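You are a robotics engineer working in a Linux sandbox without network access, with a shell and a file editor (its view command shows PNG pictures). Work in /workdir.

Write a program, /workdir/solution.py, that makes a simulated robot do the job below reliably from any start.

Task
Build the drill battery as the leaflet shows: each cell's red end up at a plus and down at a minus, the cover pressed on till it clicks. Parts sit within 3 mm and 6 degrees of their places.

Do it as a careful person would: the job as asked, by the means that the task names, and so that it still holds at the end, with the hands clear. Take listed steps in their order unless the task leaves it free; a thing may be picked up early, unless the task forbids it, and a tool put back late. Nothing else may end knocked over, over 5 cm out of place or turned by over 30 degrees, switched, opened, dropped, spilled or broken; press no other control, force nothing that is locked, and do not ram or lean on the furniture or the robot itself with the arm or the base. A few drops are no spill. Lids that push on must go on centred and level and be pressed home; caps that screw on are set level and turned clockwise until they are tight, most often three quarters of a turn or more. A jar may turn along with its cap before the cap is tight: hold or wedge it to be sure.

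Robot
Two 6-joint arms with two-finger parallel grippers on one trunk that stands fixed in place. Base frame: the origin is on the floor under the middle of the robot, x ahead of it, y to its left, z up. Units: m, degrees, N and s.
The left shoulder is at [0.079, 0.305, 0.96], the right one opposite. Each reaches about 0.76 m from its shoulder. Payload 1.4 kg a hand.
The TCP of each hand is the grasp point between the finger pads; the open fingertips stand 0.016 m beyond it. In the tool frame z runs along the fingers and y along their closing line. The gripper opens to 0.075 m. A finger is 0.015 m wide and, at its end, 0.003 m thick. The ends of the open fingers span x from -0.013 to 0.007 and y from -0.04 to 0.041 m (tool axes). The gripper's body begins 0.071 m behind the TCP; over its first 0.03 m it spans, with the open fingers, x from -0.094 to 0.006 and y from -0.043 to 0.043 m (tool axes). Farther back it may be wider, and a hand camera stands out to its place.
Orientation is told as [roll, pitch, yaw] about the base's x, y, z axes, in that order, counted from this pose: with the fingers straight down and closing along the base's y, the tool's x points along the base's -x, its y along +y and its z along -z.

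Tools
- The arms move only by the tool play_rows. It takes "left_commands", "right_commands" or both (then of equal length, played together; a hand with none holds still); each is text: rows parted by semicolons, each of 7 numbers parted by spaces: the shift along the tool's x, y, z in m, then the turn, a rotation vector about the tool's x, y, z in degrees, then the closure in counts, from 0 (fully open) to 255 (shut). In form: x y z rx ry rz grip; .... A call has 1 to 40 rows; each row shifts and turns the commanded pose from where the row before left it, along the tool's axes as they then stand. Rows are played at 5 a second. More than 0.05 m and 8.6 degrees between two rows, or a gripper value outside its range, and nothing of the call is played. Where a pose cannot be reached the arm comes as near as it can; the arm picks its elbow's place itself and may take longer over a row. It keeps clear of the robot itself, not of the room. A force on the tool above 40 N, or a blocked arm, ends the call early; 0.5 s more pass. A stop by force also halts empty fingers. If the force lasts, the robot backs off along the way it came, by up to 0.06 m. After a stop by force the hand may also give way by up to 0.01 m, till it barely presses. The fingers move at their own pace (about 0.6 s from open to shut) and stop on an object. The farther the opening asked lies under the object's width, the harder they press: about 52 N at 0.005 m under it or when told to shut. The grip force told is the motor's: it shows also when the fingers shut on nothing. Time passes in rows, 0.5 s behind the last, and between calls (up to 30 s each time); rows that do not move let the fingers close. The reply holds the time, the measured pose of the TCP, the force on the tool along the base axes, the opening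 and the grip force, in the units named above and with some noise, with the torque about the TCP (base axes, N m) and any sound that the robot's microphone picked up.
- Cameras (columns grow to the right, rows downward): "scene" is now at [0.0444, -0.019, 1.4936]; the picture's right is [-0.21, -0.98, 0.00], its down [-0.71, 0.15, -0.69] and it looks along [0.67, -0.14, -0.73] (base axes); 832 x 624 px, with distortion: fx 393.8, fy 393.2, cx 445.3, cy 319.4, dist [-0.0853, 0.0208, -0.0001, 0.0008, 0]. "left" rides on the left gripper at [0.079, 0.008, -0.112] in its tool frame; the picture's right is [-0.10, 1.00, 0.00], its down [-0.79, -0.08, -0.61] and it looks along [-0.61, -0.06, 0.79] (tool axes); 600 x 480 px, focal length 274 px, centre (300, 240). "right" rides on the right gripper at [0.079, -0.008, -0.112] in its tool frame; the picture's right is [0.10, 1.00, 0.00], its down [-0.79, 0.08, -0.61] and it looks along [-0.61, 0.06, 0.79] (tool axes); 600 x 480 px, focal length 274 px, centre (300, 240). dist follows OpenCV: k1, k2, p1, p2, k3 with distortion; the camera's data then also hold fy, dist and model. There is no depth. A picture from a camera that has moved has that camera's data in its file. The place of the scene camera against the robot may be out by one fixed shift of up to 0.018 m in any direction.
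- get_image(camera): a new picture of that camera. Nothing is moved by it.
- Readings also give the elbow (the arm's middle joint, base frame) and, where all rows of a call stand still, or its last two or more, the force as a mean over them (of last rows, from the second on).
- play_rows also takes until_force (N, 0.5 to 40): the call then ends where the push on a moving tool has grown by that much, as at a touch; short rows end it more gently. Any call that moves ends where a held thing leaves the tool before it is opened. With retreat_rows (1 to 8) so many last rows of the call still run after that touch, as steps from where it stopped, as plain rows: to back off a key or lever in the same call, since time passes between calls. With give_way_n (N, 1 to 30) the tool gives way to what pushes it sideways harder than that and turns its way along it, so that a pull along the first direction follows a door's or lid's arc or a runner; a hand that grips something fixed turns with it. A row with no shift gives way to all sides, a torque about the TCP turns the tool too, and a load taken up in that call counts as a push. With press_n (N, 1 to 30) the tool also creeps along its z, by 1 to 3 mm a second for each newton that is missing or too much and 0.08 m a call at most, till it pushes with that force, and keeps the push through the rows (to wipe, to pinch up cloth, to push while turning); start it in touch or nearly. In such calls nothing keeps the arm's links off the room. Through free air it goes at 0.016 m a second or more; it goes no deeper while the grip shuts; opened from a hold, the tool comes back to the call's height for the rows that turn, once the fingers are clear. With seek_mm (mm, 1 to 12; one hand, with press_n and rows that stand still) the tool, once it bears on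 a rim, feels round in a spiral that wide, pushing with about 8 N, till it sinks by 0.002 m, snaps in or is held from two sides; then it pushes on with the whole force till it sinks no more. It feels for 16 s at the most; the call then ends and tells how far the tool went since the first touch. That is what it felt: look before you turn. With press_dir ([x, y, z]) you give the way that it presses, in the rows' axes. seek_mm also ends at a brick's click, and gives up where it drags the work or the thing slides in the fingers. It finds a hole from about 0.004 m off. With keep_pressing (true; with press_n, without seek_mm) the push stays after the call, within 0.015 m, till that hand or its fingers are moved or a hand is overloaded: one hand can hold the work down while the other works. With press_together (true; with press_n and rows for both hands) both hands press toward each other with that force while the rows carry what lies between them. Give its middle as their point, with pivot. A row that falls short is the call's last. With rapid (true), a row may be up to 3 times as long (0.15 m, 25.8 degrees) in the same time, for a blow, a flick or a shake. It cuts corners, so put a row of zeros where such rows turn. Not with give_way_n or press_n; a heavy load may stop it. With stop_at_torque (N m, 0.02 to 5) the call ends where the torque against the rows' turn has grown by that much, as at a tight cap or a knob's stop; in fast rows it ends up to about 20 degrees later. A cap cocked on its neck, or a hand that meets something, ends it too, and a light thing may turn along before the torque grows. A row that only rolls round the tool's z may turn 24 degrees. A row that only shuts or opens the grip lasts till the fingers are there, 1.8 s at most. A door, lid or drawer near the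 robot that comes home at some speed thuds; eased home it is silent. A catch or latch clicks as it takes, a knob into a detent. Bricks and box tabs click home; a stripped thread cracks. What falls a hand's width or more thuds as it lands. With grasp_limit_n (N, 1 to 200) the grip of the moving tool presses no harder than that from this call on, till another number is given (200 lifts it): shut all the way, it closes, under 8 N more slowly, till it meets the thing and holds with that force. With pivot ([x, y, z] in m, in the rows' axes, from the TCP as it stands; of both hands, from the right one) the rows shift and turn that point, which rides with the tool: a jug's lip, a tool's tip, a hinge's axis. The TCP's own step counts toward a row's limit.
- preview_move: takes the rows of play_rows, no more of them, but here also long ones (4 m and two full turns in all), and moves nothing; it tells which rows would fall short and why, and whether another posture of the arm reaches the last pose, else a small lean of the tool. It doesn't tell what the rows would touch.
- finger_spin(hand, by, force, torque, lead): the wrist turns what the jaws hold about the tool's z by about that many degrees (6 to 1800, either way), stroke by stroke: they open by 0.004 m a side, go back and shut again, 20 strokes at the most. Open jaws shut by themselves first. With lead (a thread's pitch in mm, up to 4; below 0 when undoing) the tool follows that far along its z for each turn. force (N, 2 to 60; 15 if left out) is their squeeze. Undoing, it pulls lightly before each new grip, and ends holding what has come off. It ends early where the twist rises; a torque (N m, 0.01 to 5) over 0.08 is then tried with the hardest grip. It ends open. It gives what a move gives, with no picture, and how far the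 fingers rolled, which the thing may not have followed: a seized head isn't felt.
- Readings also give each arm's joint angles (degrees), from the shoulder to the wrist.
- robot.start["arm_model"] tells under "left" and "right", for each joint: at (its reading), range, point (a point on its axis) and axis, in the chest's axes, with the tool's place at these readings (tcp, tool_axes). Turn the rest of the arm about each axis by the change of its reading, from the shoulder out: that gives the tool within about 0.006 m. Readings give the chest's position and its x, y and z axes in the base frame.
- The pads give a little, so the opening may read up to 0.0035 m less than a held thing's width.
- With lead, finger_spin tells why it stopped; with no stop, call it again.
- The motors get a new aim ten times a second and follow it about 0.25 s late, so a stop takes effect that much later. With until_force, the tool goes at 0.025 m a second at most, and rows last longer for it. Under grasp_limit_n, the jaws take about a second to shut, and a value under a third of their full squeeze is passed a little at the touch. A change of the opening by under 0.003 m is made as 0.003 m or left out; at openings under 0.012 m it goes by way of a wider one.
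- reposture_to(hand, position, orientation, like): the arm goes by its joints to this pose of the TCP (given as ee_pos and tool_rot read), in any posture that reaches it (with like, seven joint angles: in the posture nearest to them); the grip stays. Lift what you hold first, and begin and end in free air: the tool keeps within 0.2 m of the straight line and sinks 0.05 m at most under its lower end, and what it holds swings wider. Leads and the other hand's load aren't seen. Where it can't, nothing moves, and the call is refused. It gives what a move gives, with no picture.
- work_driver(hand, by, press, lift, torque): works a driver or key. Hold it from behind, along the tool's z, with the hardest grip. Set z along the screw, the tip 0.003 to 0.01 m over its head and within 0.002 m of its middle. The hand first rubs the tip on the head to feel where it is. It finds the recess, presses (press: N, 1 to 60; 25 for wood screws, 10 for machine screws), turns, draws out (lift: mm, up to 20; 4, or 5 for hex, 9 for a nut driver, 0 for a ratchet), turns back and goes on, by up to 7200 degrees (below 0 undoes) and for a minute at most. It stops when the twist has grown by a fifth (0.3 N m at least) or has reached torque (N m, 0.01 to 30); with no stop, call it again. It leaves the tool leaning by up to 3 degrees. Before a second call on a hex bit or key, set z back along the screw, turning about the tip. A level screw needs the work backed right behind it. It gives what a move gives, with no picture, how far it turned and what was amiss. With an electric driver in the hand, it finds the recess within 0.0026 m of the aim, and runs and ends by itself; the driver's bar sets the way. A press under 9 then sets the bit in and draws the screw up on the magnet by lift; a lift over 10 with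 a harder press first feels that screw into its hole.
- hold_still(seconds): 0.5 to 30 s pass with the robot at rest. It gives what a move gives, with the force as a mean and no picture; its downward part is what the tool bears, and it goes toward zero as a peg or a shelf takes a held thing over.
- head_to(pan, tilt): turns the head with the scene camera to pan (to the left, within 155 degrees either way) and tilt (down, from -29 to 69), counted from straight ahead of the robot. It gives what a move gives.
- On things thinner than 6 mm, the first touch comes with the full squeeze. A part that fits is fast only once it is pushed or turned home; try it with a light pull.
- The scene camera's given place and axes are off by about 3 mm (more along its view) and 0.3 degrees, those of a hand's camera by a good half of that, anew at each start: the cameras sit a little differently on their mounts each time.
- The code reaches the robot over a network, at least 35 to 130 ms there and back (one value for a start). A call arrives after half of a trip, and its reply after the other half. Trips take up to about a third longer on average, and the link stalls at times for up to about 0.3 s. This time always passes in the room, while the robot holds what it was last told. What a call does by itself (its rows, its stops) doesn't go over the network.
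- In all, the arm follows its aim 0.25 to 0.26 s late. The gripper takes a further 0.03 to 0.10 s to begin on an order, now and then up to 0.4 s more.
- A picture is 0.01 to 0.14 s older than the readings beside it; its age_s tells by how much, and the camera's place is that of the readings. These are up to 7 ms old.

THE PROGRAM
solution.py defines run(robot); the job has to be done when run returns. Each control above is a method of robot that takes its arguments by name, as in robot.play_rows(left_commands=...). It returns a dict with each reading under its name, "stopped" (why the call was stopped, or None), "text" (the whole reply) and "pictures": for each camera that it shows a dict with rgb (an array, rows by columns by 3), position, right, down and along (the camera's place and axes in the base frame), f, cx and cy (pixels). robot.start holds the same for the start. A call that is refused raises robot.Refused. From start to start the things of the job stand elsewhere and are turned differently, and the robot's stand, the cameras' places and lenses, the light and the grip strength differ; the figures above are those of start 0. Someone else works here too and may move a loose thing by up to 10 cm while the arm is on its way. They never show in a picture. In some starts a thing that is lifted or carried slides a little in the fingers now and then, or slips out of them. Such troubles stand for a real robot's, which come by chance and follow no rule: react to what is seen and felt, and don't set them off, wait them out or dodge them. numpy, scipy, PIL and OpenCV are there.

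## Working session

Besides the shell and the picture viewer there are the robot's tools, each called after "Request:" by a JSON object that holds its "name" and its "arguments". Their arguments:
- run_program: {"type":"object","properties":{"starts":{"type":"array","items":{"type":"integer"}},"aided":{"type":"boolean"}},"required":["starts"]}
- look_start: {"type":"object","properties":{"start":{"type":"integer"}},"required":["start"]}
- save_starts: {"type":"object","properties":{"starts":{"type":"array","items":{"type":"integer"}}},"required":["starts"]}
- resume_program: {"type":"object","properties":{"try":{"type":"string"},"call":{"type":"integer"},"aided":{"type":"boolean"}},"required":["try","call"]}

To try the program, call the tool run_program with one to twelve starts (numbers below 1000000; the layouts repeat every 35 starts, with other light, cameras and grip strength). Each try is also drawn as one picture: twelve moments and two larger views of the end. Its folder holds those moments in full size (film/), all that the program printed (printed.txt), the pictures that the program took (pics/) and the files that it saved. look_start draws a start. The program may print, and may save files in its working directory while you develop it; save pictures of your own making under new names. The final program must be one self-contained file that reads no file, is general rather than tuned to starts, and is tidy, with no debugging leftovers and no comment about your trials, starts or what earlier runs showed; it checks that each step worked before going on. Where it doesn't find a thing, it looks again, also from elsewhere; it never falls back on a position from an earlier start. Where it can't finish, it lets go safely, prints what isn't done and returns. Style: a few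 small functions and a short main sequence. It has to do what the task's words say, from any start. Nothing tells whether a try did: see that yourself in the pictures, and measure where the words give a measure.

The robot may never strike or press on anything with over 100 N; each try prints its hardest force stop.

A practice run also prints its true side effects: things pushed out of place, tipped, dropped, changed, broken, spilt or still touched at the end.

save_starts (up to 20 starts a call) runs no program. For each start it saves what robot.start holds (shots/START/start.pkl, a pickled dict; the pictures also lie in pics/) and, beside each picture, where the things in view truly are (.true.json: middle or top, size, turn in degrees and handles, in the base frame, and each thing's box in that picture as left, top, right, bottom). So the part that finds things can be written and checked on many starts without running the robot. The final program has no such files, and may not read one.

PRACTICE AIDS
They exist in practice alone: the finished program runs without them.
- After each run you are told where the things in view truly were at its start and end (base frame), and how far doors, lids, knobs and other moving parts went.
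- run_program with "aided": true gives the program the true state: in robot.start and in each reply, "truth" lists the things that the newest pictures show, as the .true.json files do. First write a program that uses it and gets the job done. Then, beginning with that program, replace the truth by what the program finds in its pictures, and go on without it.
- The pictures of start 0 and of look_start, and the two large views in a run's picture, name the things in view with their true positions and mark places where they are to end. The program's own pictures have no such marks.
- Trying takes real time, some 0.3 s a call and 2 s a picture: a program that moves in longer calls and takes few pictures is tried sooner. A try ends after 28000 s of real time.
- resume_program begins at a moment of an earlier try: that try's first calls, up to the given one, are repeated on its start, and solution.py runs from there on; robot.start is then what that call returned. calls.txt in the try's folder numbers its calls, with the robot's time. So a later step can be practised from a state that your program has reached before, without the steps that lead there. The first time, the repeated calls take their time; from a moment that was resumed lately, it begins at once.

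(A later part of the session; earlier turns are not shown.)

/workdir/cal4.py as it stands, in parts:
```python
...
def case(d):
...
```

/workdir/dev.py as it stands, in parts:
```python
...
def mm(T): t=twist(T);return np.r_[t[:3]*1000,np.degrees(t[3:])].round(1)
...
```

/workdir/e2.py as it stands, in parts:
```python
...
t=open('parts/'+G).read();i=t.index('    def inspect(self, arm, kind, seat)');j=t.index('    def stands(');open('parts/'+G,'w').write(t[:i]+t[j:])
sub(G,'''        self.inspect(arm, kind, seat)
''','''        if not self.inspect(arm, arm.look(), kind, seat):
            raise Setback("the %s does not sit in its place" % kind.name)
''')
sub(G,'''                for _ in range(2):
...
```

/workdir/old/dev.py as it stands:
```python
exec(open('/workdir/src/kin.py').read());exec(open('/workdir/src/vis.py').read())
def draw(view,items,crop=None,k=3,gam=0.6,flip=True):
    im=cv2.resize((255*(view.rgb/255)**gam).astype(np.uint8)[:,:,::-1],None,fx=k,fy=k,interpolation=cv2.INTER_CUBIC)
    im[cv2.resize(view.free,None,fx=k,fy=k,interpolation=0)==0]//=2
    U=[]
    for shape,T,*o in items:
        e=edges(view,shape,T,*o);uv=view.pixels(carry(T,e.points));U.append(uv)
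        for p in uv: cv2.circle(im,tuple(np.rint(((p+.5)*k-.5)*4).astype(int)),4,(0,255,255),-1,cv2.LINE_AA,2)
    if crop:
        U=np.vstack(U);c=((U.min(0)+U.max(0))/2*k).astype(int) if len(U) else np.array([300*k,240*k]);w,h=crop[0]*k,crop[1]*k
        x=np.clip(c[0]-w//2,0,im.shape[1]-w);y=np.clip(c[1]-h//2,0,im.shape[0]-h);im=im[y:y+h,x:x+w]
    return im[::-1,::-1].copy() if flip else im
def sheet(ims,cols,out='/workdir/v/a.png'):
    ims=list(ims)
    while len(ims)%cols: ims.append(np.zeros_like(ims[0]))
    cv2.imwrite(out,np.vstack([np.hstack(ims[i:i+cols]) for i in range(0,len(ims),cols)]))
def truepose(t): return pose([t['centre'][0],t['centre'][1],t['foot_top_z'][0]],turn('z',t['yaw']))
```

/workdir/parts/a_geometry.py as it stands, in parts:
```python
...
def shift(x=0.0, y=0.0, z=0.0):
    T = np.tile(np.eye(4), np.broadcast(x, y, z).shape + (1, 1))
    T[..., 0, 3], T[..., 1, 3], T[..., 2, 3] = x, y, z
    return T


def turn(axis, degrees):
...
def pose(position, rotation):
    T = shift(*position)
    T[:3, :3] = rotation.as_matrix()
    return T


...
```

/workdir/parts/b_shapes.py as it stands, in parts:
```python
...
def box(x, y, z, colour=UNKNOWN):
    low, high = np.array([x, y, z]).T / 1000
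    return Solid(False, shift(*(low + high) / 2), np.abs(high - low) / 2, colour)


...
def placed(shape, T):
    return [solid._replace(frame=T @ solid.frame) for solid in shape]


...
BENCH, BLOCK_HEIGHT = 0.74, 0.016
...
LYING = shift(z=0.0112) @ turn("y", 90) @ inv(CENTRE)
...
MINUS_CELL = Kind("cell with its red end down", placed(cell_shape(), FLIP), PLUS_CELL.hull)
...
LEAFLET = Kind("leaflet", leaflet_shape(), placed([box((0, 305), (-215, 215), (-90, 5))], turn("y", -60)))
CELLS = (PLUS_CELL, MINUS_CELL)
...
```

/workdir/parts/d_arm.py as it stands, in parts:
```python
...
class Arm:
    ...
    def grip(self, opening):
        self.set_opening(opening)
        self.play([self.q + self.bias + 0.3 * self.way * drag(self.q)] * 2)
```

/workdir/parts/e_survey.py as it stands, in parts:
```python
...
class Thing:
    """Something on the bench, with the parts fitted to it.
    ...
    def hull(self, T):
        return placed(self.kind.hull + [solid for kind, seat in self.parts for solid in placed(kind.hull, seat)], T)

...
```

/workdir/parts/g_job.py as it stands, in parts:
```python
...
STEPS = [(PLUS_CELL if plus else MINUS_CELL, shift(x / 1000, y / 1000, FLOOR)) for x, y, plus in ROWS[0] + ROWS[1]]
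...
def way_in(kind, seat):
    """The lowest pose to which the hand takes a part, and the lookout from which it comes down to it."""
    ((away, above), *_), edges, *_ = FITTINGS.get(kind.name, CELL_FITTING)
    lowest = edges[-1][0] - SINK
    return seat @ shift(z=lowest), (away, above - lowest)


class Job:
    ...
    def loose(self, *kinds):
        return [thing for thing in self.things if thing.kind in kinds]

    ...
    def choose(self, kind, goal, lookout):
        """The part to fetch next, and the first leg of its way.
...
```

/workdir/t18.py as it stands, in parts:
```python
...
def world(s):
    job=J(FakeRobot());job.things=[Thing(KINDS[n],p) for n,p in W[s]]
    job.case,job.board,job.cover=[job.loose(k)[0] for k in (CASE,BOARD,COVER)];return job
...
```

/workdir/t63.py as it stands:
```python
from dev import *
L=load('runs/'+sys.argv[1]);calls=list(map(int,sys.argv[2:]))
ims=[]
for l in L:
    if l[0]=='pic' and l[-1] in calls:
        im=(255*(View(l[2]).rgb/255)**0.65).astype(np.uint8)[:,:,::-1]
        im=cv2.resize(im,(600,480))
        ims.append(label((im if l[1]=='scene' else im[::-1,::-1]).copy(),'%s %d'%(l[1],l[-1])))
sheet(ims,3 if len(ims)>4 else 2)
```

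```bash
cd /workdir && cat t18.py; cat sm.sh; ls runs | tail -30; awk -F'[][ ]' '$2>=185 && $2<=300' runs/027_start78/notes.txt | cut -c1-220
```

```text
from dev import *
W=pickle.load(open('v/worlds.pkl','rb'))
f=lambda p:'%s%.1f/%d/%d'%(p.arm.side[0],p.cost,-tilt_of(p),p.arm.joints(p.goal@p.grasp)[2]) if p.arm else '--'
Arm.look=lambda s:None
class J(Job):
    def approach(s,*a): return True
    def take(s,thing,plan):
        print(f(plan),'w%.0f'%(plan.grip.width*1000) if plan.grip.width>.04 else '',end=' ');s.things.remove(thing);s.t=thing;plan.arm.held=inv(plan.grasp);plan.arm.width=plan.grip.width;plan.arm.load=thing
    def set_down(s,arm,goal):
        s.t.pose=goal;s.things.append(s.t);arm.load=None;print('->',mm(goal)[[0,1]].round(),'' if upright(goal) else 'lying',end=' ')
    def survey(s): pass
    def look_over(s,*a): raise Setback('unreachable')
    def search(s,*a): pass
    def lower(s,*a): pass
    press_home=lower
    def release(s,arm): arm.load=None
    def inspect(s,arm,view,kind,seat): s.case.parts.append((kind,seat));return True
def world(s):
    job=J(FakeRobot());job.things=[Thing(KINDS[n],p) for n,p in W[s]]
    job.case,job.board,job.cover=[job.loose(k)[0] for k in (CASE,BOARD,COVER)];return job
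if __name__=='__main__':
  for s in W:
    if len(sys.argv)>1 and str(s) not in sys.argv: continue
    job=world(s);t0=time.time()
    print(s,end=': ');job.place_case();print('(%.0fs) |'%(time.time()-t0),end=' ')
    for k in range(12): job.fit(k)
    print('%.0fs'%(time.time()-t0))
#!/bin/bash
# summary of runs
for d in "$@"; do echo "== $d: $(tail -1 $d/calls.txt) blocked $(grep -c BLOCKED $d/notes.txt) ok $(grep -c ' OK ' $d/notes.txt) inspects $(grep -c inspect $d/notes.txt)"; grep -E "SETBACK|admit|DROP|BLOCKED|STUCK" $d/notes.txt | cut -c1-150 | head -${N:-12}; cat $d/printed.txt | tail -5; done
023_start19
023_start6
024_start35
024_start37
024_start39
024_start42
024_start43
024_start47
025_start40
025_start44
025_start49
025_start50
025_start51
025_start53
026_start75
026_start82
026_start84
026_start85
026_start87
026_start88
027_start70
027_start71
027_start72
027_start73
027_start74
027_start76
027_start77
027_start78
027_start84
027_start85
[186 347] sight d down 0.77 [-0.4  1.3 -0.4 -0.   0.   0. ]
[187 349] reach [ 0.4  0.4 -0.6 -0.1  0.  -0.1]
[187 349] grasp [ 0.4  0.4 -0.6 -0.1  0.  -0.1]
[188 350] width 0.0213
[190 352] held d down 0.68 [-0.8 -0.   0.  -0.4  0.1  0. ]
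[190 352] travel right arch 3 gap 0.027 [ 33.  39.  79.  45.  80. -24.]
[191 356] TEXT stopped in row 11 (right hand): the held thing left the tool; the commanded pose is now the measured one ['stopped in row 11 (right hand): the held thing left the tool; the commanded pose is now the measur
[191 356] SETBACK the right arm stopped in row 11 (right hand): the held thing left the tool; the commanded pose is now the measured one
[193 358] travel right arch 0 gap 0.068 [-50.  -5. 103.  72.  90.   0.]
[196 366] chart case 0.84 [454.8 -62.3 743.    0.    0.  -77.6]
[196 366] chart link board 0.88 [360.   79.8 740.    0.    0.  -79.5]
[196 366] chart cover 0.81 [ 369.  -364.1  740.    -0.    -0.   -91.8]
[196 366] survey 0 [('case', [455.0, -62.0]), (' board', [360.0, 80.0]), ('cover', [369.0, -364.0]), ('eaflet', [613.0, -72.0]), ('mat', [500.0, -120.0]), (' block', [478.0, -357.0]), (' block', [498.0, 127.0]), ('end up
[196 366] == take cell with its red end down left cost 1.4 0.022 tilt 20 [470.4  70.3 742.    0.    0.  -30. ] [437.3 -40.6 762.8   0.    0.  -47.6]
[197 375] travel left arch 0 gap 0.045 [27. 43. 75. 46. 89. -1.]
[199 381] free 0.38 against 0.54, lean 1
[199 381] sight d down 0.54 [-0.6 -0.8  1.9  0.   0.  -0. ]
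[201 386] sight d down 0.59 [-1.3  0.4  0.7  0.   0.  -0. ]
[202 388] reach [-0.4 -0.5  0.1  0.2  0.1  0.1]
[202 388] grasp [-0.4 -0.5  0.1  0.2  0.1  0.1]
[203 389] width 0.0211
[205 391] held d down 0.53 [ 0.1 -0.2 -0.4  0.1  0.1 -0. ]
[205 391] travel left arch 3 gap 0.027 [39. 52. 56. 56. 86. -6.]
[207 394] held d down 0.48 [ 0.1  0.  -0.1  0.2  0.  -0. ]
[207 394] rough 0.76
[207 394] sight case 0.63 [ 1.7  1.9  0.  -0.1 -0.2 -0.3]
[209 399] held d down 0.48 [ 0.1 -0.  -0.1  0.1 -0.  -0. ]
[209 399] sight case 0.65 [-0.6 -0.4  0.1  0.   0.   0. ]
[209 399] aim [-0.3 -0.2 -0.9 -0.   0.3  0. ]
[211 404] edge 0.043 OK [-3.8 -0.6 32.9  0.   0.8  0. ] [0.3, -1.7, 3.0]
[212 404] held d down 0.37 [ 0.  -0.  -0.1 -0.   0.1  0. ]
[212 404] sight case 0.64 [ 0.6 -0.2 -0.3  0.   0.  -0. ]
[212 404] aim [-4.3 -0.4  2.3 -0.1  1.4  0.1]
[214 406] held d down 0.46 [ 0.  -0.1  0.1 -0.  -0.   0. ]
[214 406] sight case 0.65 [ 0.3  0.2  0.6  0.  -0.  -0.1]
[214 406] aim [ 1.   0.   2.7 -0.1  0.3  0.2]
[216 409] edge 0.0258 OK [-2.4 -0.7 16.1 -0.2  1.   0.2] [-0.6, -1.4, 2.7]
[219 412] rough 0.84
[219 412] sight case 0.61 [ 0.7  0.2 -0.9  0.1  0.1 -0.1]
[219 412] inspect d down [0.83 0.36 0.53 0.17]
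[219 412] == take cell with its red end up left cost 1.7 0.022 tilt 30 [579.6 127.1 742.   -0.   -0.  -15. ] [444.9 -66.9 762.2   0.   -0.1 -33.1]
[219 412] travel left arch 0 gap 0.040 [17. 53. 59. 41. 91.  4.]
[221 416] sight end up 0.79 [ 3.8  1.  -2.3  0.   0.1 -0. ]
[223 418] sight end up 0.80 [-0.9 -1.6  0.7  0.   0.1  0. ]
[224 420] reach [-1.3  0.7 -0.9  0.   0.  -0. ]
[224 420] grasp [-1.3  0.7 -0.9  0.   0.  -0. ]
[225 422] width 0.0209
[227 424] held end up 0.52 [-1.9  0.9  0.6  0.2  0.2 -0. ]
[227 424] travel left arch 0 gap 0.023 [42. 47. 68. 40. 94. 10.]
[229 428] held end up 0.54 [ 0.1 -0.1 -0.1 -0.   0.1  0. ]
[229 428] rough 0.81
[229 428] sight case 0.63 [-2.5 -0.4  0.7  0.2 -0.1  0.4]
[231 433] held end up 0.46 [-0.   0.1 -0.1  0.1  0.1  0. ]
[231 433] sight case 0.63 [ 0.2  0.1 -0.2  0.   0.  -0. ]
[231 433] aim [-3.3  1.  -4.7  0.   1.2 -0.1]
[233 436] held end up 0.47 [-0.   0.  -0.1  0.1  0.2  0. ]
[233 436] sight case 0.62 [ 1.2 -0.8  0.1  0.  -0.1 -0.1]
[233 436] aim [-2.8  0.7 -3.8 -0.3  1.1  0.4]
[235 442] edge 0.043 OK [-5.1  0.7 32.6 -0.1  1.1  0.4] [0.6, -0.5, 3.7]
[236 442] held end up 0.48 [-0.   0.1 -0.   0.   0.1  0. ]
[236 442] sight case 0.64 [-0.3 -0.4  0.4  0.   0.1 -0.2]
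[236 442] aim [-4.7  1.1  1.4 -0.1  1.7  0.5]
[239 445] held end up 0.47 [-0.  -0.  -0.   0.   0.1  0. ]
[239 445] sight case 0.63 [ 0.4  0.3  0.3  0.  -0.1  0.1]
[239 445] aim [ 0.7 -0.1  2.6 -0.5  0.6  0.6]
[241 449] edge 0.0258 OK [-4.5  0.9 15.7 -0.2  1.7  0.7] [0.1, 0.0, 3.8]
[244 451] rough 0.83
[244 451] sight case 0.62 [-0.1  0.5 -1.  -0.2 -0.   0. ]
[244 451] inspect end up [0.79 0.31 0.66 0.32]
[244 451] == take cell with its red end down right cost 2.0 0.022 tilt 35 [597.9 -69.8 742.   -0.    0.    0. ] [449.4 -90.2 762.5  -0.2  -0.1  57. ]
[244 451] travel left arch 0 gap 0.043 [-50.  -5. 103.  72.  90.   0.]
[246 461] travel right arch 0 gap 0.044 [ 26.  59.  50.  40. 103.  21.]
[248 467] free 0.74 against 0.21, lean 89
[248 467] sight d down 0.74 [ 14.2 -31.6   7.  -86.2  24.9  27.9]
[248 467] travel right arch 0 gap 0.050 [ 24.  50.  62.  41. 100.  20.]
[250 478] sight d down 0.81 [ 4.5  1.5  0.1 -0.4  1.6 -0. ]
[250 478] travel right arch 0 gap 0.046 [ 15.  52.  58.  44.  75. -27.]
[252 488] sight d down 0.85 [-1.8  3.2 -1.1  0.6 -1.  -0. ]
[252 488] travel right arch 0 gap 0.047 [ 32.  56.  55.  49. 123.  54.]
[254 498] sight d down 0.75 [-1.9  1.1  3.  -0.4 -0.   0. ]
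[254 498] travel right arch 0 gap 0.026 [  4.  60.  51.  59.  61. 111.]
[256 510] sight d down 0.79 [ 6.8  6.1 -0.3 -1.1  2.   0. ]
[256 510] travel right arch 0 gap 0.026 [ 11.  52.  60.  44.  63. -44.]
[258 524] sight d down 0.86 [ 1.5  1.8 -1.6  1.3 -2.  -0. ]
[258 524] travel right arch 0 gap 0.039 [21. 47. 67. 37. 92.  4.]
[260 534] sight d down 0.74 [ 5.7  1.3  0.2 -0.5  2.7 -0. ]
[260 534] travel right arch 0 gap 0.073 [-50.  -5. 103.  72.  90.   0.]
[262 546] travel left arch 0 gap 0.049 [ 26.  60.  58.  21.  64. -21.]
[264 554] sight d down 0.63 [-6.2  4.5 -0.5  1.2 -0.2 -0. ]
[264 554] SETBACK the cell with its red end down cannot be fetched
[266 556] travel left arch 0 gap 0.047 [-50.  -5. 103.  72.  90.   0.]
[269 565] chart case 0.84 [455.7 -62.4 743.    0.    0.  -77.5]
[269 565] chart link board 0.88 [358.4  78.6 740.    0.    0.  -80.8]
[269 565] chart cover 0.8 [ 368.8 -365.8  740.    -0.    -0.   -91.7]
[269 565] survey 0 [('case', [456.0, -62.0]), (' board', [358.0, 79.0]), ('cover', [369.0, -366.0]), ('eaflet', [614.0, -77.0]), ('mat', [499.0, -121.0]), (' block', [476.0, -358.0]), (' block', [496.0, 126.0]), ('end up
[269 565] == take cell with its red end down right cost 2.0 0.022 tilt 35 [599.2 -70.3 742.    0.    0.   15. ] [449.  -89.5 762.8   0.    0.   57.5]
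[270 576] travel right arch 0 gap 0.039 [24. 57. 55. 35. 94.  6.]
[272 581] free 0.83 against 0.19, lean 90
[272 581] sight d down 0.83 [  4.7 -33.7   7.4 -16.3 107.5  99.8]
[272 581] travel right arch 0 gap 0.042 [ 16.  33. 108. -10.  78. -10.]
[274 595] sight d down 0.77 [ 0.9  0.2 -1.3 -0.8  0.5 -0. ]
[274 595] travel right arch 0 gap 0.025 [  5.  59.  53.  50.  47. -63.]
[276 606] sight d down 0.83 [ 0.8 -1.9 -1.4  0.4 -0.3  0. ]
[276 606] travel right arch 0 gap 0.026 [ 28.  35. 104.  -5. 110.  18.]
[278 617] sight d down 0.70 [-0.5 -1.   3.3  1.4 -0.8  0. ]
[278 617] travel right arch 0 gap 0.059 [ 26.  56.  50.  51. 108.  36.]
[280 628] sight d down 0.72 [ 0.5 -6.4 -0.1 -7.   2.1 -0. ]
[280 628] travel right arch 0 gap 0.022 [  0.  61.  59.  49.  50. 109.]
[282 640] sight d down 0.78 [ 6.  -2.2  2.1  6.3 -1.4  0. ]
[282 640] travel right arch 0 gap 0.024 [-50.  -5. 103.  72.  90.   0.]
[284 654] travel left arch 0 gap 0.049 [31. 57. 60. 23. 80. -8.]
[286 661] sight d down 0.67 [ 2.4  2.  -3.7  0.9 -1.4 -0. ]
[286 661] travel left arch 0 gap 0.050 [-50.  -5. 103.  72.  90.   0.]
[288 675] travel right arch 0 gap 0.064 [ 18.  55.  51.  51.  84. -11.]
[290 681] sight d down 0.79 [-0.9 -4.   2.  -1.8  1.1 -0. ]
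[290 681] SETBACK the cell with its red end down cannot be fetched
[292 683] travel right arch 0 gap 0.066 [-50.  -5. 103.  72.  90.   0.]
[295 690] chart case 0.81 [456.4 -60.5 743.    0.    0.  -77.6]
[295 690] chart link board 0.89 [358.3  79.5 740.    0.    0.  -80.6]
[295 690] chart cover 0.8 [ 366.3 -362.8  740.    -0.    -0.   -91.7]
[295 690] survey 0 [('case', [456.0, -60.0]), (' board', [358.0, 79.0]), ('cover', [366.0, -363.0]), ('eaflet', [613.0, -73.0]), ('mat', [499.0, -120.0]), (' block', [477.0, -358.0]), (' block', [496.0, 128.0]), ('d down
[295 690] == take cell with its red end down right cost 2.0 0.022 tilt 35 [597.1 -69.7 742.    0.    0.    0. ] [449.7 -87.6 762.8   0.    0.   57.4]
[296 701] travel right arch 0 gap 0.048 [ 26.  59.  51.  40. 103.  21.]
[298 707] free 0.69 against 0.21, lean 86
[298 707] sight d down 0.69 [ 17.  -31.1   4.8 -85.   16.1  25.3]
[298 707] travel right arch 0 gap 0.025 [  3.  44.  94.   2.  44. -40.]
[300 719] sight d down 0.74 [-1.8  1.  -4.3 -1.9  5.9  0. ]
[300 719] travel right arch 0 gap 0.033 [-50.  -5. 103.  72.  90.   0.]
```

```bash
cd /workdir && grep -h "edge.*BLOCKED\|felt STUCK" runs/02[4-7]_*/notes.txt | cut -c1-200 | head -70
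```

```text
[353 604] edge 0.0394 BLOCKED [ 1.5  0.9 38.7 -0.  -0.   0.4] [2.3, 1.6, 9.0]
[129 227] edge 0.0258 BLOCKED [-1.6  0.6 23.1  0.1  0.1  2.8] [-0.2, -0.2, 4.9]
[130 246] felt STUCK [ 1.3  2.8 -1.5  1.6 -5.   2.8]
[356 607] edge 0.0394 BLOCKED [-0.3 -0.7 39.7 -0.7 -0.5  0.1] [5.0, 2.8, 11.4]
[177 460] edge 0.043 BLOCKED [-1.3  8.3 40.   1.5 -0.2 -0.3] [1.2, 1.0, 5.7]
[178 479] felt STUCK [-4.2 21.3 21.8  4.5  1.8 -0.6]
[196 550] edge 0.043 BLOCKED [ 0.6  0.7 42.6  0.3 -0.7  0.3] [6.1, 4.1, 10.3]
[197 567] felt STUCK [ 2.8  0.6 42.2  2.8 -3.8  1.2]
[278 830] edge 0.043 BLOCKED [ 5.4  2.5 47.2 -0.2 -1.8  1.7] [-0.9, -0.7, 7.4]
[279 832] felt STUCK [17.   4.  47.5  0.9 -6.4  1. ]
[590 1246] edge 0.0394 BLOCKED [-0.5  1.6 39.   0.5  0.3 -0.1] [2.3, -1.3, 8.9]
[467 876] edge 0.0394 BLOCKED [ 0.4  1.  38.6  0.4 -0.1 -0.4] [5.0, 1.4, 8.4]
[468 893] felt STUCK [ 2.7  4.7 39.6  4.1 -1.5 -0.8]
[462 1226] edge 0.043 BLOCKED [11.9 -0.4 47.6  0.5 -3.1 -0. ] [1.5, 0.6, 5.7]
[463 1229] felt STUCK [ 36.4  -0.2  46.7   0.7 -10.8   0.2]
[547 1254] edge 0.0394 BLOCKED [-0.2 -0.7 39.1 -0.1 -0.2  0.3] [0.7, 2.2, 9.7]
[548 1271] felt STUCK [ 2.  -1.8 41.  -1.8 -2.7  0.3]
[692 1514] edge 0.0394 BLOCKED [-2.4  0.4 39.   0.4 -0.1 -0. ] [6.0, -5.9, 9.6]
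[257 414] edge 0.0258 BLOCKED [-1.6 -0.4 23.3  0.9  0.9 -1.8] [-0.5, 0.8, 6.3]
[289 467] edge 0.009 BLOCKED [-2.2 -5.3  9.4 -1.5  0.2 -0.1] [-0.3, -0.1, 6.0]
[290 485] felt STUCK [  2.  -16.9   9.1  -9.    1.9   3.1]
[312 532] edge 0.009 BLOCKED [-2.2 -3.6  9.8 -0.8  0.2 -0. ] [-0.2, -1.1, 4.8]
[313 550] felt STUCK [ -5.6 -12.7   9.3  -9.7   1.6   3.4]
[103 195] edge 0.0258 BLOCKED [-4.   1.2 24.2  0.2  0.2  0.6] [2.5, 0.1, 6.8]
[282 482] edge 0.0258 BLOCKED [-2.6  0.4 24.4 -0.3  0.5  0.3] [-4.0, 4.2, 6.0]
[304 501] edge 0.009 BLOCKED [ 0.1 -1.7  8.9  0.3 -0.1  0.4] [1.4, -0.4, 8.1]
[305 518] felt STUCK [ 1.7 -2.4  8.1 -2.6  0.3  0.7]
[321 560] edge 0.009 BLOCKED [ 0.1 -0.4  7.4 -0.2 -0.3  0.1] [4.5, -2.9, 8.9]
[322 578] felt STUCK [ 1.4 -1.2  0.4 -2.7 -1.8  0.6]
[355 675] edge 0.008 BLOCKED [-0.3 -1.3  6.8 -1.2  0.1  0.3] [1.6, 0.5, 9.0]
[351 625] edge 0.0394 BLOCKED [-1.1 -0.2 40.1  0.1  0.3 -0. ] [2.5, -3.4, 9.4]
[352 642] felt STUCK [-4.6 -0.4 40.  -2.6  2.6 -0.3]
```

```bash
cd /workdir && awk -F'[][ ]' '$2>=300 && $2<=380' runs/027_start78/notes.txt | cut -c1-220 | grep -v "travel\|held\|sight case\|aim\|rough" | head -60; python t26.py runs/027_start78 296 300 cell 2>&1 | tail -30; cat t26.py | head -30
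```

```text
[300 719] sight d down 0.74 [-1.8  1.  -4.3 -1.9  5.9  0. ]
[304 740] free 0.18 against 0.53, lean 84
[304 740] sight d down 0.53 [-6.6  3.   3.1  0.9  1.4  0. ]
[304 740] == take cell with its red end down right cost 9.8 0.043 tilt 90 [ 605.1 -102.1  751.3  -31.3  108.   107.8] [ 457.5 -247.5  754.2   47.2 -109.9 -118.4]
[308 761] sight d down 0.61 [-4.  -2.8  1.2 -1.3  1.4 -0. ]
[310 763] sight d down 0.64 [ 1.   0.5  0.1 -0.8  0.5 -0. ]
[311 765] reach [-0.5 -0.5 -1.4  0.3 -0.   0. ]
[311 765] grasp [-0.5 -0.5 -1.4  0.3 -0.   0. ]
[312 766] width 0.0422
[318 779] set down [ 2.7 -0.3  1.1 -0.2 -0.2  0.5]
[320 782] == take cell with its red end down right cost 5.5 0.022 tilt 45 [ 454.8 -247.9  753.3  -45.9  -80.9  -45.3] [ 474.3 -228.5  743.     0.     0.   -88.5]
[322 793] sight d down 0.56 [-1.5  3.3  0.9 -1.3  0.2 -0. ]
[324 795] free 0.11 against 0.50, lean 91
[324 795] sight d down 0.50 [ 0.5  0.3  2.2 -0.1  0.2  0. ]
[325 799] reach [-0.6 -3.   0.5  0.2  0.   0. ]
[330 805] grasp [-1.6 -2.6  0.7  0.2 -0.2 -0.3]
[331 806] width 0.0211
[335 814] swung 0.39 against 0.30
[337 819] set down [ 1.4  1.4 -1.3  0.3 -0.2 -0.2]
[339 822] == take cell with its red end down right cost 1.6 0.022 tilt 15 [ 475.8 -229.8  741.7   -0.1   -0.4  -13.7] [449.7 -87.6 762.8   0.    0.  -47.6]
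[341 827] sight d down 0.65 [ 0.7 -5.1  2.1  0.   0.   0. ]
[343 829] sight d down 0.75 [-0.7 -0.2 -1.  -0.   0.  -0. ]
[344 831] reach [ 0.2  0.6  0.   0.1 -0.   0.3]
[344 831] grasp [ 0.2  0.6  0.   0.1 -0.   0.3]
[345 832] width 0.0213
[353 848] edge 0.043 OK [-0.5 -0.9 32.5  0.1  0.2 -0.2] [0.8, 0.3, 2.9]
[359 856] edge 0.0258 OK [-1.6 -0.7 15.1  0.2  0.4 -3.6] [0.9, 1.1, 3.7]
[362 859] inspect d down [0.9  0.33 0.56 0.14]
[362 859] == take cell with its red end up left cost 1.8 0.022 tilt 35 [605.1 187.9 742.   -0.    0.    0. ] [ 456.4 -111.6  762.4    0.2    0.1  -31.7]
[366 872] sight end up 0.78 [ 4.1 -0.1 -2.2  0.1  0.1  0. ]
[368 874] sight end up 0.78 [-0.9 -0.2 -0.2  0.1  0.1  0. ]
[369 877] reach [-0.4  0.7 -0.1 -0.   0.  -0.2]
[369 877] grasp [-0.4  0.7 -0.1 -0.   0.  -0.2]
[370 878] width 0.0209
[378 894] edge 0.043 OK [-6.6  1.2 27.4  0.4  1.5  0.1] [0.3, -0.5, 3.0]
298 right [(' cell', [613, -75, 751], 0.0, 90), ('block', [504, 130, 748], -90.0, 0), ('block', [483, -351, 748], -91.0, 0)]
300 right [(' cell', [613, -75, 751], 0.0, 90), ('block', [483, -351, 748], -91.0, 0), ('block', [504, 130, 748], -90.0, 0)]
import pickle,sys
L=pickle.load(open(sys.argv[1]+'/log.pkl','rb'));a,b=map(int,sys.argv[2:4]);names=sys.argv[4].split(',')
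prev={}
for l in L:
    if l[0]=='pic' and a<=l[-1]<=b and l[3]:
        s=[(t['name'][-5:],[round(1000*x) for x in t['centre']],t['yaw'],t['tilt']) for t in l[3] if any(n in t['name'] for n in names) and not(t['name'].endswith('cell') and t['tilt'] in(0,180) and t['centre'][2]<0.7685 and 'all' not in names)]
        print(l[-1],l[1],s)
```

```bash
cd /workdir && python t63.py 027_start78 248 250 269 272 && cat parts/e_survey.py
```

```text
# ---------------------------------------------------------------- finding things

ATTITUDES = (CENTRE @ turn("z", 137.5 * np.arange(100))
             @ turn("y", np.degrees(np.arccos(np.linspace(0.99, -0.99, 100)))) @ inv(CENTRE))
PLUMB, TUMBLED = (0.02, 0.02, 0.02, 0.005, 0.005, 0.001), (0.02, 0.02, 0.02, 0.3, 0.3, 0.001)


class Thing:
    """Something on the bench, with the parts fitted to it.

    charted is its pose as the head saw it, for as long as it has not been touched.
    """

    def __init__(self, kind, where=None, charted=None):
        self.kind, self.pose, self.charted, self.parts = kind, where, charted, []

    def hull(self, T):
        return placed(self.kind.hull + [solid for kind, seat in self.parts for solid in placed(kind.hull, seat)], T)

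    def shape(self):
        return self.kind.shape + [solid for kind, seat in self.parts for solid in placed(kind.shape, seat)]

    def middle(self):
        return (self.pose @ CENTRE)[:3, 3]

    def turn_to(self, kind):
        """A cell of one kind is one of the other kind that stands on its head."""
        if kind is not self.kind:
            self.kind, self.pose = kind, self.pose @ FLIP


def grounded(view, T, z):
    """Slides a pose in the camera's frame along its ray to height z, and sets it level."""
    return shift(*view.on_level(view.pixels(T[:3, 3]), z)) @ turn("z", yaw_of(view.pose @ T))


def spot(view, shape, z, places, yaws, span, step):
    """Finds one thing that stands at height z, within span pixels of one of the places."""
    def search(poses, span, step):
        return match(view, shape, inv(view.pose) @ np.array(poses), span, step)

    rough = search([shift(x, y, z) @ turn("z", yaw) for x, y in places for yaw in yaws], span, step)
    closer = [grounded(view, fit.pose, z) @ turn("z", yaw) for fit in rough[:5] for yaw in (-6, -3, 0, 3, 6)]
    if np.ptp(yaws) > 180:
        closer += [T @ turn("z", 180) for T in closer]
    best = search(closer, 3 * step, step // 2)[0]
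    return Fit(grounded(view, best.pose, z), best.score)


def colour_balance(view):
    """How red and how green each pixel is, against the picture's usual colour."""
    logs = cv2.GaussianBlur(np.log(view.rgb + 20), (0, 0), 0.8)
    red, green, blue = np.moveaxis(logs - np.median(logs[view.free > 0], axis=0), 2, 0)
    return red - np.maximum(green, blue), green - np.maximum(red, blue)


def green_blots(view, least_area):
    _, _, stats, middles = cv2.connectedComponentsWithStats(np.uint8(colour_balance(view)[1] > 0.16) * view.free)
    return middles[1:][stats[1:, cv2.CC_STAT_AREA] > least_area]


def spot_cells(view, mat):
    """Takes each green blot near the mat for a standing cell, and tells by its top which way up it is."""
    redness, cells = cv2.dilate(colour_balance(view)[0], np.ones((5, 5))), []
    for uv in green_blots(view, 20):
        x, y, _ = view.on_level(uv, BENCH + 0.026)
        if abs(x - mat.pose[0, 3]) > 0.35 or abs(y - mat.pose[1, 3]) > 0.55:
            continue
        top = view.pixels(carry(inv(view.pose), [(x, y, BENCH + 0.046)]))[0]
        kind, z = PLUS_CELL if lookup(redness, top) > 0.12 else MINUS_CELL, BENCH + 0.002
        fit = match(view, kind.shape + [SOCKET], [inv(view.pose) @ shift(x, y, z)], 4, 1)[0]
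        where = shift(*grounded(view, fit.pose, z)[:3, 3])
        cells.append(Thing(kind, where, where))
    return cells


def chart(view, parts):
    """Finds the given parts in the head's picture; returns those found, the leaflet, the mat and the loose cells."""
    places = product(np.arange(0.45, 0.8, 0.06), (-0.14, 0, 0.14))
    leaflet = Thing(LEAFLET, spot(view, LEAFLET.shape, BENCH, places, [0], 60, 4).pose)
    view = view.without(leaflet.pose @ turn("y", -60), [list(product((0.025, 0.31), (-0.2, 0.2), [0]))])
    x, y, _ = leaflet.pose[:3, 3]
    places, found = [(x - 0.17, y + side) for side in (-0.3, 0, 0.3)], []
    for part in parts:
        fit = spot(view, part.shape(), BENCH + 0.003 * (part.kind is CASE), places, range(0, 360, 15), 100, 2)
        note("chart", part.kind.name, round(fit.score, 2), mm(fit.pose))  #DBG
        if fit.score > 0.6:
            part.pose = part.charted = fit.pose
            found.append(part)
        if part.kind is CASE and part.pose is not None:
            view = view.without(part.pose, [corners([solid]) for solid in part.hull(np.eye(4))])
    mat = Thing(MAT, spot(view, MAT.shape, BENCH, [(x - 0.125, y)], [0], 50, 2).pose)
    x, y, _ = mat.pose[:3, 3]
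    blocks = [Thing(BLOCK, spot(view, BLOCK.shape, BENCH, [(x, y + side)], (-15, 0, 15), 40, 2).pose)
              for side in (-0.26, 0.26)]
    return found + [leaflet, mat] + blocks + spot_cells(view, mat)


def fit_part(view, shape, prior, rough, sway):
    """The best fit from the prior pose or from the rough one; the part may have tilted by about sway radians."""
    offset = (rough - prior)[:3, 3]
    starts = [prior, rough, shift(*offset) @ prior] if norm(offset) > 0.002 else [rough]
    return ranked(refine(view, shape, T, prior, (0.02, 0.02, 0.02, sway, sway, 0.1)) for T in starts)[0]


def track_part(view, part):
    """Fits a larger part that was seen a moment ago; most of it may be hidden."""
    shape, prior = part.shape(), inv(view.pose) @ part.pose
    return fit_part(view, shape, prior, match(view, shape, [prior], 15, 3)[0].pose, 0.002)


def find_part(view, part, span):
    """Fits a larger part within span pixels of its last pose, or else farther off."""
    base = level(part.pose, part.pose[2, 3])
    shape, prior = part.shape(), inv(view.pose) @ base
    rough = match(view, shape, prior @ turn("z", np.arange(-6, 7, 3)), span, 3)[0]
    if rough.score < 0.62:
        places = [base[:2, 3] + offset for offset in product((-0.025, 0, 0.025), repeat=2)]
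        wide = spot(view, shape, base[2, 3], places, yaw_of(base) + np.arange(-20, 21, 10), 50, 6)
        wide = match(view, shape, [inv(view.pose) @ wide.pose], 8, 3)[0]
        note("wide", rough.score, wide.score, mm(inv(prior) @ wide.pose))  #DBG
        if wide.score > rough.score + 0.05:
            rough, prior = wide, wide.pose
    note("rough %.2f" % rough.score)  #DBG
    fit = fit_part(view, shape, prior, rough.pose, 0.1)
    return Fit(fit.pose, fit.score * (rough.score > 0.45))


def fit_cell(view, shape, prior, span, slack, others):
    starts = [prior, match(view, shape, [prior], span, 2)[0].pose]
    return ranked(refine(view, shape, T, prior, slack, others, 0.001) for T in starts)[0]


def find_cell(view, cell, span, others):
    """Fits a loose cell as it was thought to stand or lie; or any other way, if that explains the picture much better.

    A fit that coincides with a cell among the others does not count.
    """
    def distinct(fits):
        return [fit for fit in fits if all(distance((fit.pose @ CENTRE)[:3, 3], s) > 0 for s in others if s.round)]

    shape, prior = cell.kind.shape, inv(view.pose) @ cell.pose
    socket, slack = ([SOCKET], PLUMB) if upright(cell.pose) else ([], TUMBLED)
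    free = Fit(prior, 0.0)
    expected = ranked([free] + distinct([fit_cell(view, shape + socket, prior, span, slack, others)]))[0]
    if expected.score > 0.55:
        return expected
    for reach in (span + 16, 12):
        starts = distinct(match(view, shape, free.pose @ ATTITUDES, reach, 2))[:5]
        fits = [refine(view, shape, T, T, TUMBLED, others, 0.001, (6, 6, 4, 3, 2, 2)) for T, _ in starts]
        free = ranked([free] + distinct(fits))[0]
    note("free %.2f against %.2f, lean %.0f" % (free.score, expected.score, lean_of(view.pose @ free.pose)))  #DBG
    if free.score < max(expected.score + 0.1, 0.45):
        return expected
    return Fit(free.pose @ turn("z", -yaw_of(inv(prior) @ free.pose)), free.score)


def find_held_cell(view, cell, prior, give, others):
    """Fits a cell between the fingers. Its distance shows faintly, and may change by give.

    Unless the others hide its foot, it is also tried swung about the pads.
    """
    shape, pads, foot = cell.kind.shape, shift(z=0.038), carry(prior, corners([rod(0, 0, (0, 1), 16)]))
    expected = fit_cell(view, shape, prior, 20, (give, 0.01, 0.01, 0.01, 0.01, 0.001), others)
    if (cast(others, unit(foot))[0] < norm(foot, axis=1)).any():
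        return expected
    swings = prior @ pads @ turn("y", np.array([-20, -6, 6, 20])) @ inv(pads)
    swung = ranked(fit_cell(view, shape, T, 8, (0.002, 0.002, 0.01, 0.01, 0.1, 0.001), others) for T in swings)[0]
    if swung.score > max(expected.score + 0.08, 0.35): note("swung %.2f against %.2f" % (swung.score, expected.score))  #DBG
    return swung if swung.score > max(expected.score + 0.08, 0.35) else expected


def plumbed(T):
    """A cell's pose, set plumb about its upper end if it nearly is so."""
    if T[2, 2] < 0:
        return plumbed(T @ FLIP) @ FLIP
    top = T @ shift(z=0.038)
    return level(top, top[2, 3] - 0.038) if upright(T) else T
```

View /workdir/v/a.png

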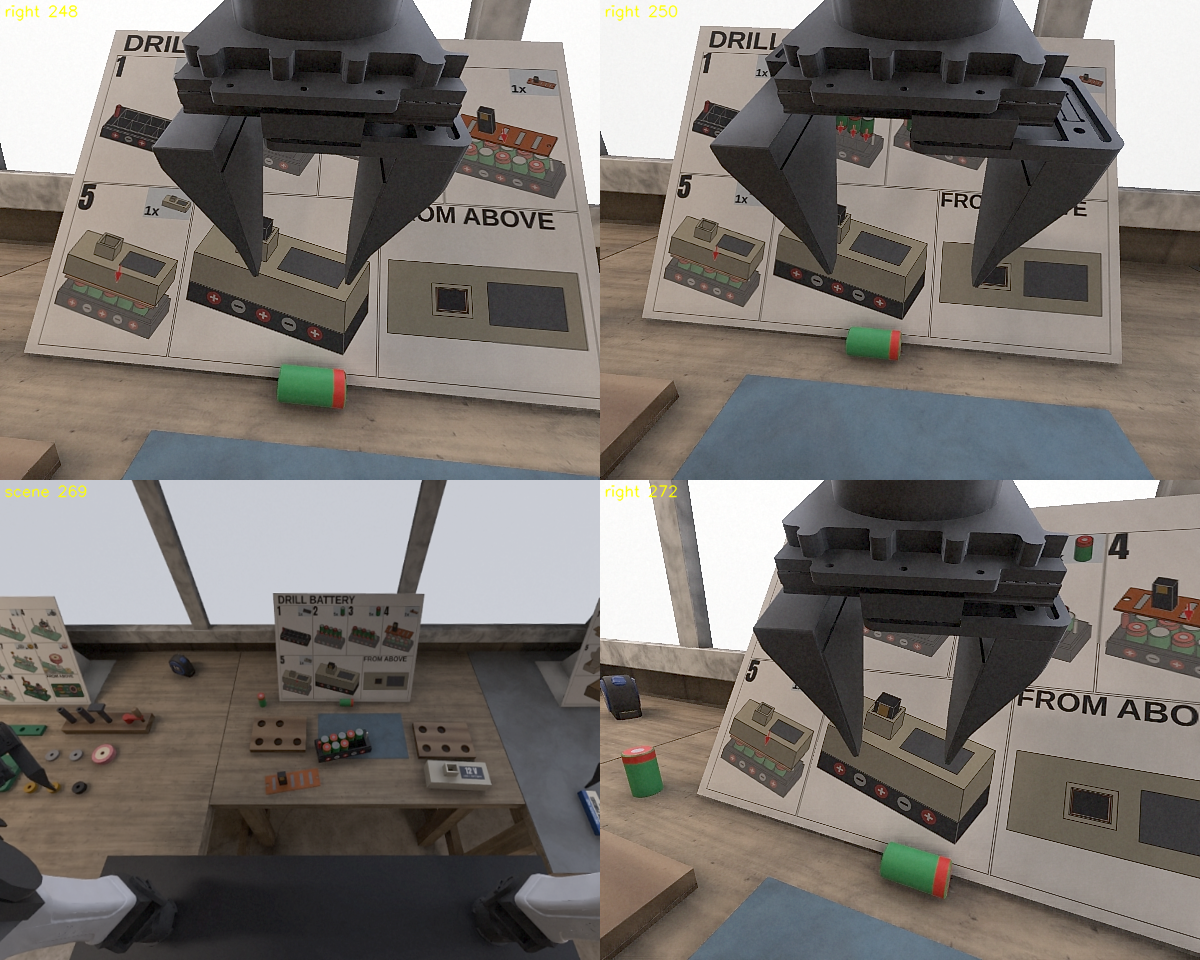

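```bash
cd /workdir && cat > t66.py <<'EOF'
from t18 import *
import t18
for s in (8,3,12):
  for start in (0,25):
    LEAFLET.hull[:]=placed([box((start, 305), (-215, 215), (-90, 5))], turn("y", -60))
    job=world(s);lf=job.loose(LEAFLET)[0].pose;out=[]
    for e in (-6,-2,2,6,10):
        cell=Thing(MINUS_CELL, shift(lf[0,3]-0.0065+e/1000,lf[1,3]-0.03,BENCH)@turn('z',90)@LYING)
        job.things=[t for t in job.things if t.kind not in CELLS]+[cell]
        goal,lookout=way_in(MINUS_CELL,job.case.pose@STEPS[0][1])
        thing,plan=job.choose(MINUS_CELL,goal,lookout)
        out.append('%s %.1f w%.0f'%(plan.arm.side,plan.cost,plan.grip.opening*1000) if plan.arm else '--')
    print(s,mm(lf)[:2],start,out)
EOF
python t66.py; cat dev.py | head -40
```

```text
8 [618.5 -75.2] 0 ['right 9.3 w56', 'right 9.3 w56', 'right 9.6 w56', '--', '--']
8 [618.5 -75.2] 25 ['right 5.0 w64', 'right 9.3 w56', 'right 9.3 w56', 'right 9.3 w56', '--']
3 [690.4 -57.7] 0 ['right 5.5 w64', 'right 10.1 w56', 'right 10.1 w56', '--', '--']
3 [690.4 -57.7] 25 ['right 5.4 w64', 'right 5.7 w64', 'right 6.2 w64', 'right 7.2 w64', 'right 10.8 w56']
import pickle,sys,glob,os,json,time
for _f in sorted(glob.glob('/workdir/parts/[a-y]_*.py')): exec(compile(open(_f).read(),_f,'exec'))
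np.set_printoptions(precision=4,suppress=True,linewidth=170)
def draw(view,items,crop=None,k=3,gam=0.6,flip=True,gap=0.002):
    im=cv2.resize((255*(view.rgb/255)**gam).astype(np.uint8)[:,:,::-1],None,fx=k,fy=k,interpolation=cv2.INTER_CUBIC)
    m=cv2.resize(view.free,None,fx=k,fy=k,interpolation=0)==0
    im[m]=im[m]*[1,.7,.7]
    U=[]
    for shape,T,*o in items:
        e=visible_edges(view,shape,T,o[0] if o else (),gap);uv=view.pixels(carry(T,e.points));U.append(uv)
        for p in uv: cv2.circle(im,tuple(np.rint(((p+.5)*k-.5)*4).astype(int)),3 if k>1 else 1,(0,255,255),-1,cv2.LINE_AA,2)
    if crop:
        U=np.vstack(U) if U else [];c=((U.min(0)+U.max(0))/2*k).astype(int) if len(U) else np.array([300*k,240*k],int);w,h=int(crop[0]*k),int(crop[1]*k)
        x=np.clip(c[0]-w//2,0,im.shape[1]-w);y=np.clip(c[1]-h//2,0,im.shape[0]-h);im=im[y:y+h,x:x+w]
    return im[::-1,::-1].copy() if flip else im
def label(im,t): cv2.putText(im,str(t),(4,16),0,0.5,(0,255,255),1,cv2.LINE_AA);return im
def sheet(ims,cols,out='/workdir/v/a.png'):
    ims=list(ims)
    while len(ims)%cols: ims.append(np.zeros_like(ims[0]))
    cv2.imwrite(out,np.vstack([np.hstack(ims[i:i+cols]) for i in range(0,len(ims),cols)]))
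def truepose(t): return shift(t['centre'][0],t['centre'][1],t['foot_top_z'][0])@turn('z',t['yaw'] if t['name']!='battery cell' else 0)
def readpose(r,side): return pose(r[side+'_ee_pos'],Rotation.from_euler('xyz',r[side+'_tool_rot'],degrees=True))@DOWN
def mm(T): t=twist(T);return np.r_[t[:3]*1000,np.degrees(t[3:])].round(1)
def load(d):
    L=pickle.load(open(d+'/log.pkl','rb'))
    for l in L:
        if l[0]=='pic': l[2]['rgb']=cv2.imdecode(l[2]['rgb'],1)
    return L
def surveys(): return sorted(glob.glob('/workdir/runs/008_*')+glob.glob('/workdir/runs/009_*'),key=lambda d:int(d.split('start')[1]))
class FakeRobot:
    def __init__(s,k=0): s.start=pickle.load(open(f'/workdir/shots/{k}/start.pkl','rb'))
KINDS={k.name:k for k in (BLOCK,CASE,BOARD,COVER,MAT,LEAFLET,PLUS_CELL,MINUS_CELL)}
def tilt_of(p): return round(float(np.degrees(np.arccos(-p.grasp[2,2]))*np.sign(-p.grasp[2,0] or 1)*-1))
def note(*a): pass
def keep(*a): pass
def trace(*a): pass
def fits(L,tags=('sight','held')):
    out=[];pic=None
    for l in L:
        if l[0]=='pic': pic=lTraceback (most recent call last):
  File "/workdir/t66.py", line 6, in <module>
    job=world(s);lf=job.loose(LEAFLET)[0].pose;out=[]
  File "/workdir/t18.py", line 19, in world
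    job=J(FakeRobot());job.things=[Thing(KINDS[n],p) for n,p in W[s]]
                                                                ~^^^
KeyError: 12
```

```bash
cd /workdir && awk -F'[][ ]' '$2>=105 && $2<=135' runs/027_start84/notes.txt | cut -c1-200; python t63.py 027_start84 116 114 112 110
```

```text
[107 231] held d down 0.46 [ 0.1  0.  -0.1 -0.  -0.1  0. ]
[107 231] sight case 0.64 [-0.1  0.7  0.5  0.  -0.   0.2]
[107 231] aim [-0.1  2.  -3.3  1.7  0.1  3.7]
[109 234] held d down 0.46 [ 0.1  0.  -0.1 -0.  -0.   0. ]
[109 234] sight case 0.63 [ 0.5 -0.3 -0.3  0.  -0.1 -0. ]
[109 234] aim [ 0.1  1.  -1.9  1.5  0.   4.2]
[111 238] edge 0.0258 OK [ 0.5 -0.1 16.3  1.4 -0.2  4.2] [1.3, 0.6, 3.3]
[114 241] rough 0.82
[114 241] sight case 0.57 [ 0.7 -0.7  0.8  0.5 -0.9  0. ]
[114 241] inspect d down [0.89 0.5  0.64 0.01]
[114 241] == take cell with its red end up right cost 0.6 0.022 tilt 10 [ 483.1 -331.3  742.    -0.     0.     0. ] [ 385.4 -187.   763.3   -0.4   -0.   -72.7]
[114 241] travel right arch 0 gap 0.040 [-1. 38. 83. 50. 90. -2.]
[116 248] free 0.05 against 0.01, lean 158
[116 248] sight end up 0.01 [-0.3  0.2 -0.1 -0.  -0.   0. ]
[116 248] SETBACK the cell with its red end up is not where it was
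[118 253] travel right arch 0 gap 0.070 [-50.  -5. 103.  72.  90.   0.]
[121 258] chart case 0.78 [ 361.8 -163.9  743.     0.     0.   -74.6]
[121 258] chart link board 0.88 [ 278.3 -163.1  740.     0.     0.   -75.9]
[121 258] chart cover 0.76 [ 270.1 -367.2  740.    -0.    -0.   -93.7]
[121 258] survey 0 [('case', [362.0, -164.0]), (' board', [278.0, -163.0]), ('cover', [270.0, -367.0]), ('eaflet', [528.0, -178.0]), ('mat', [403.0, -131.0]), (' block', [394.0, -424.0]), (' block', [
[121 258] == take cell with its red end up right cost 0.6 0.022 tilt 5 [ 392. -297.  742.    0.    0.  -45.] [ 380.4 -184.7  762.8    0.     0.   105.4]
[122 270] travel right arch 0 gap 0.048 [  1.  22. 107.  47.  94.  45.]
[124 275] sight end up 0.76 [ 2.9  4.  -0.2  0.  -0.  -0. ]
[126 277] sight end up 0.80 [ 0.4  0.1 -3.2  0.  -0.   0. ]
[127 279] reach [-0.3 -0.8 -0.2 -0.1  0.  -0.1]
[127 279] grasp [-0.3 -0.8 -0.2 -0.1  0.  -0.1]
[128 280] width 0.0211
[130 281] held end up 0.69 [-0.7 -0.6 -0.2 -0.   0.   0. ]
[130 281] travel right arch 3 gap 0.026 [ 18.  21. 106.  54.  96.  92.]
[132 286] held end up 0.68 [ 0.1 -0.  -0.2 -0.   0.1  0. ]
[132 286] rough 0.79
[132 286] sight case 0.66 [-0.3  4.2 -0.9 -0.5 -1.3  1.8]
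[134 290] held end up 0.66 [ 0.   0.1  0.   0.1 -0.1 -0. ]
[134 290] sight case 0.61 [-1.4 -0.2 -0.3 -0.   0.  -0.1]
[134 290] aim [ 2.3 -0.9 -0.2 -0.2  0.1  0. ]
```

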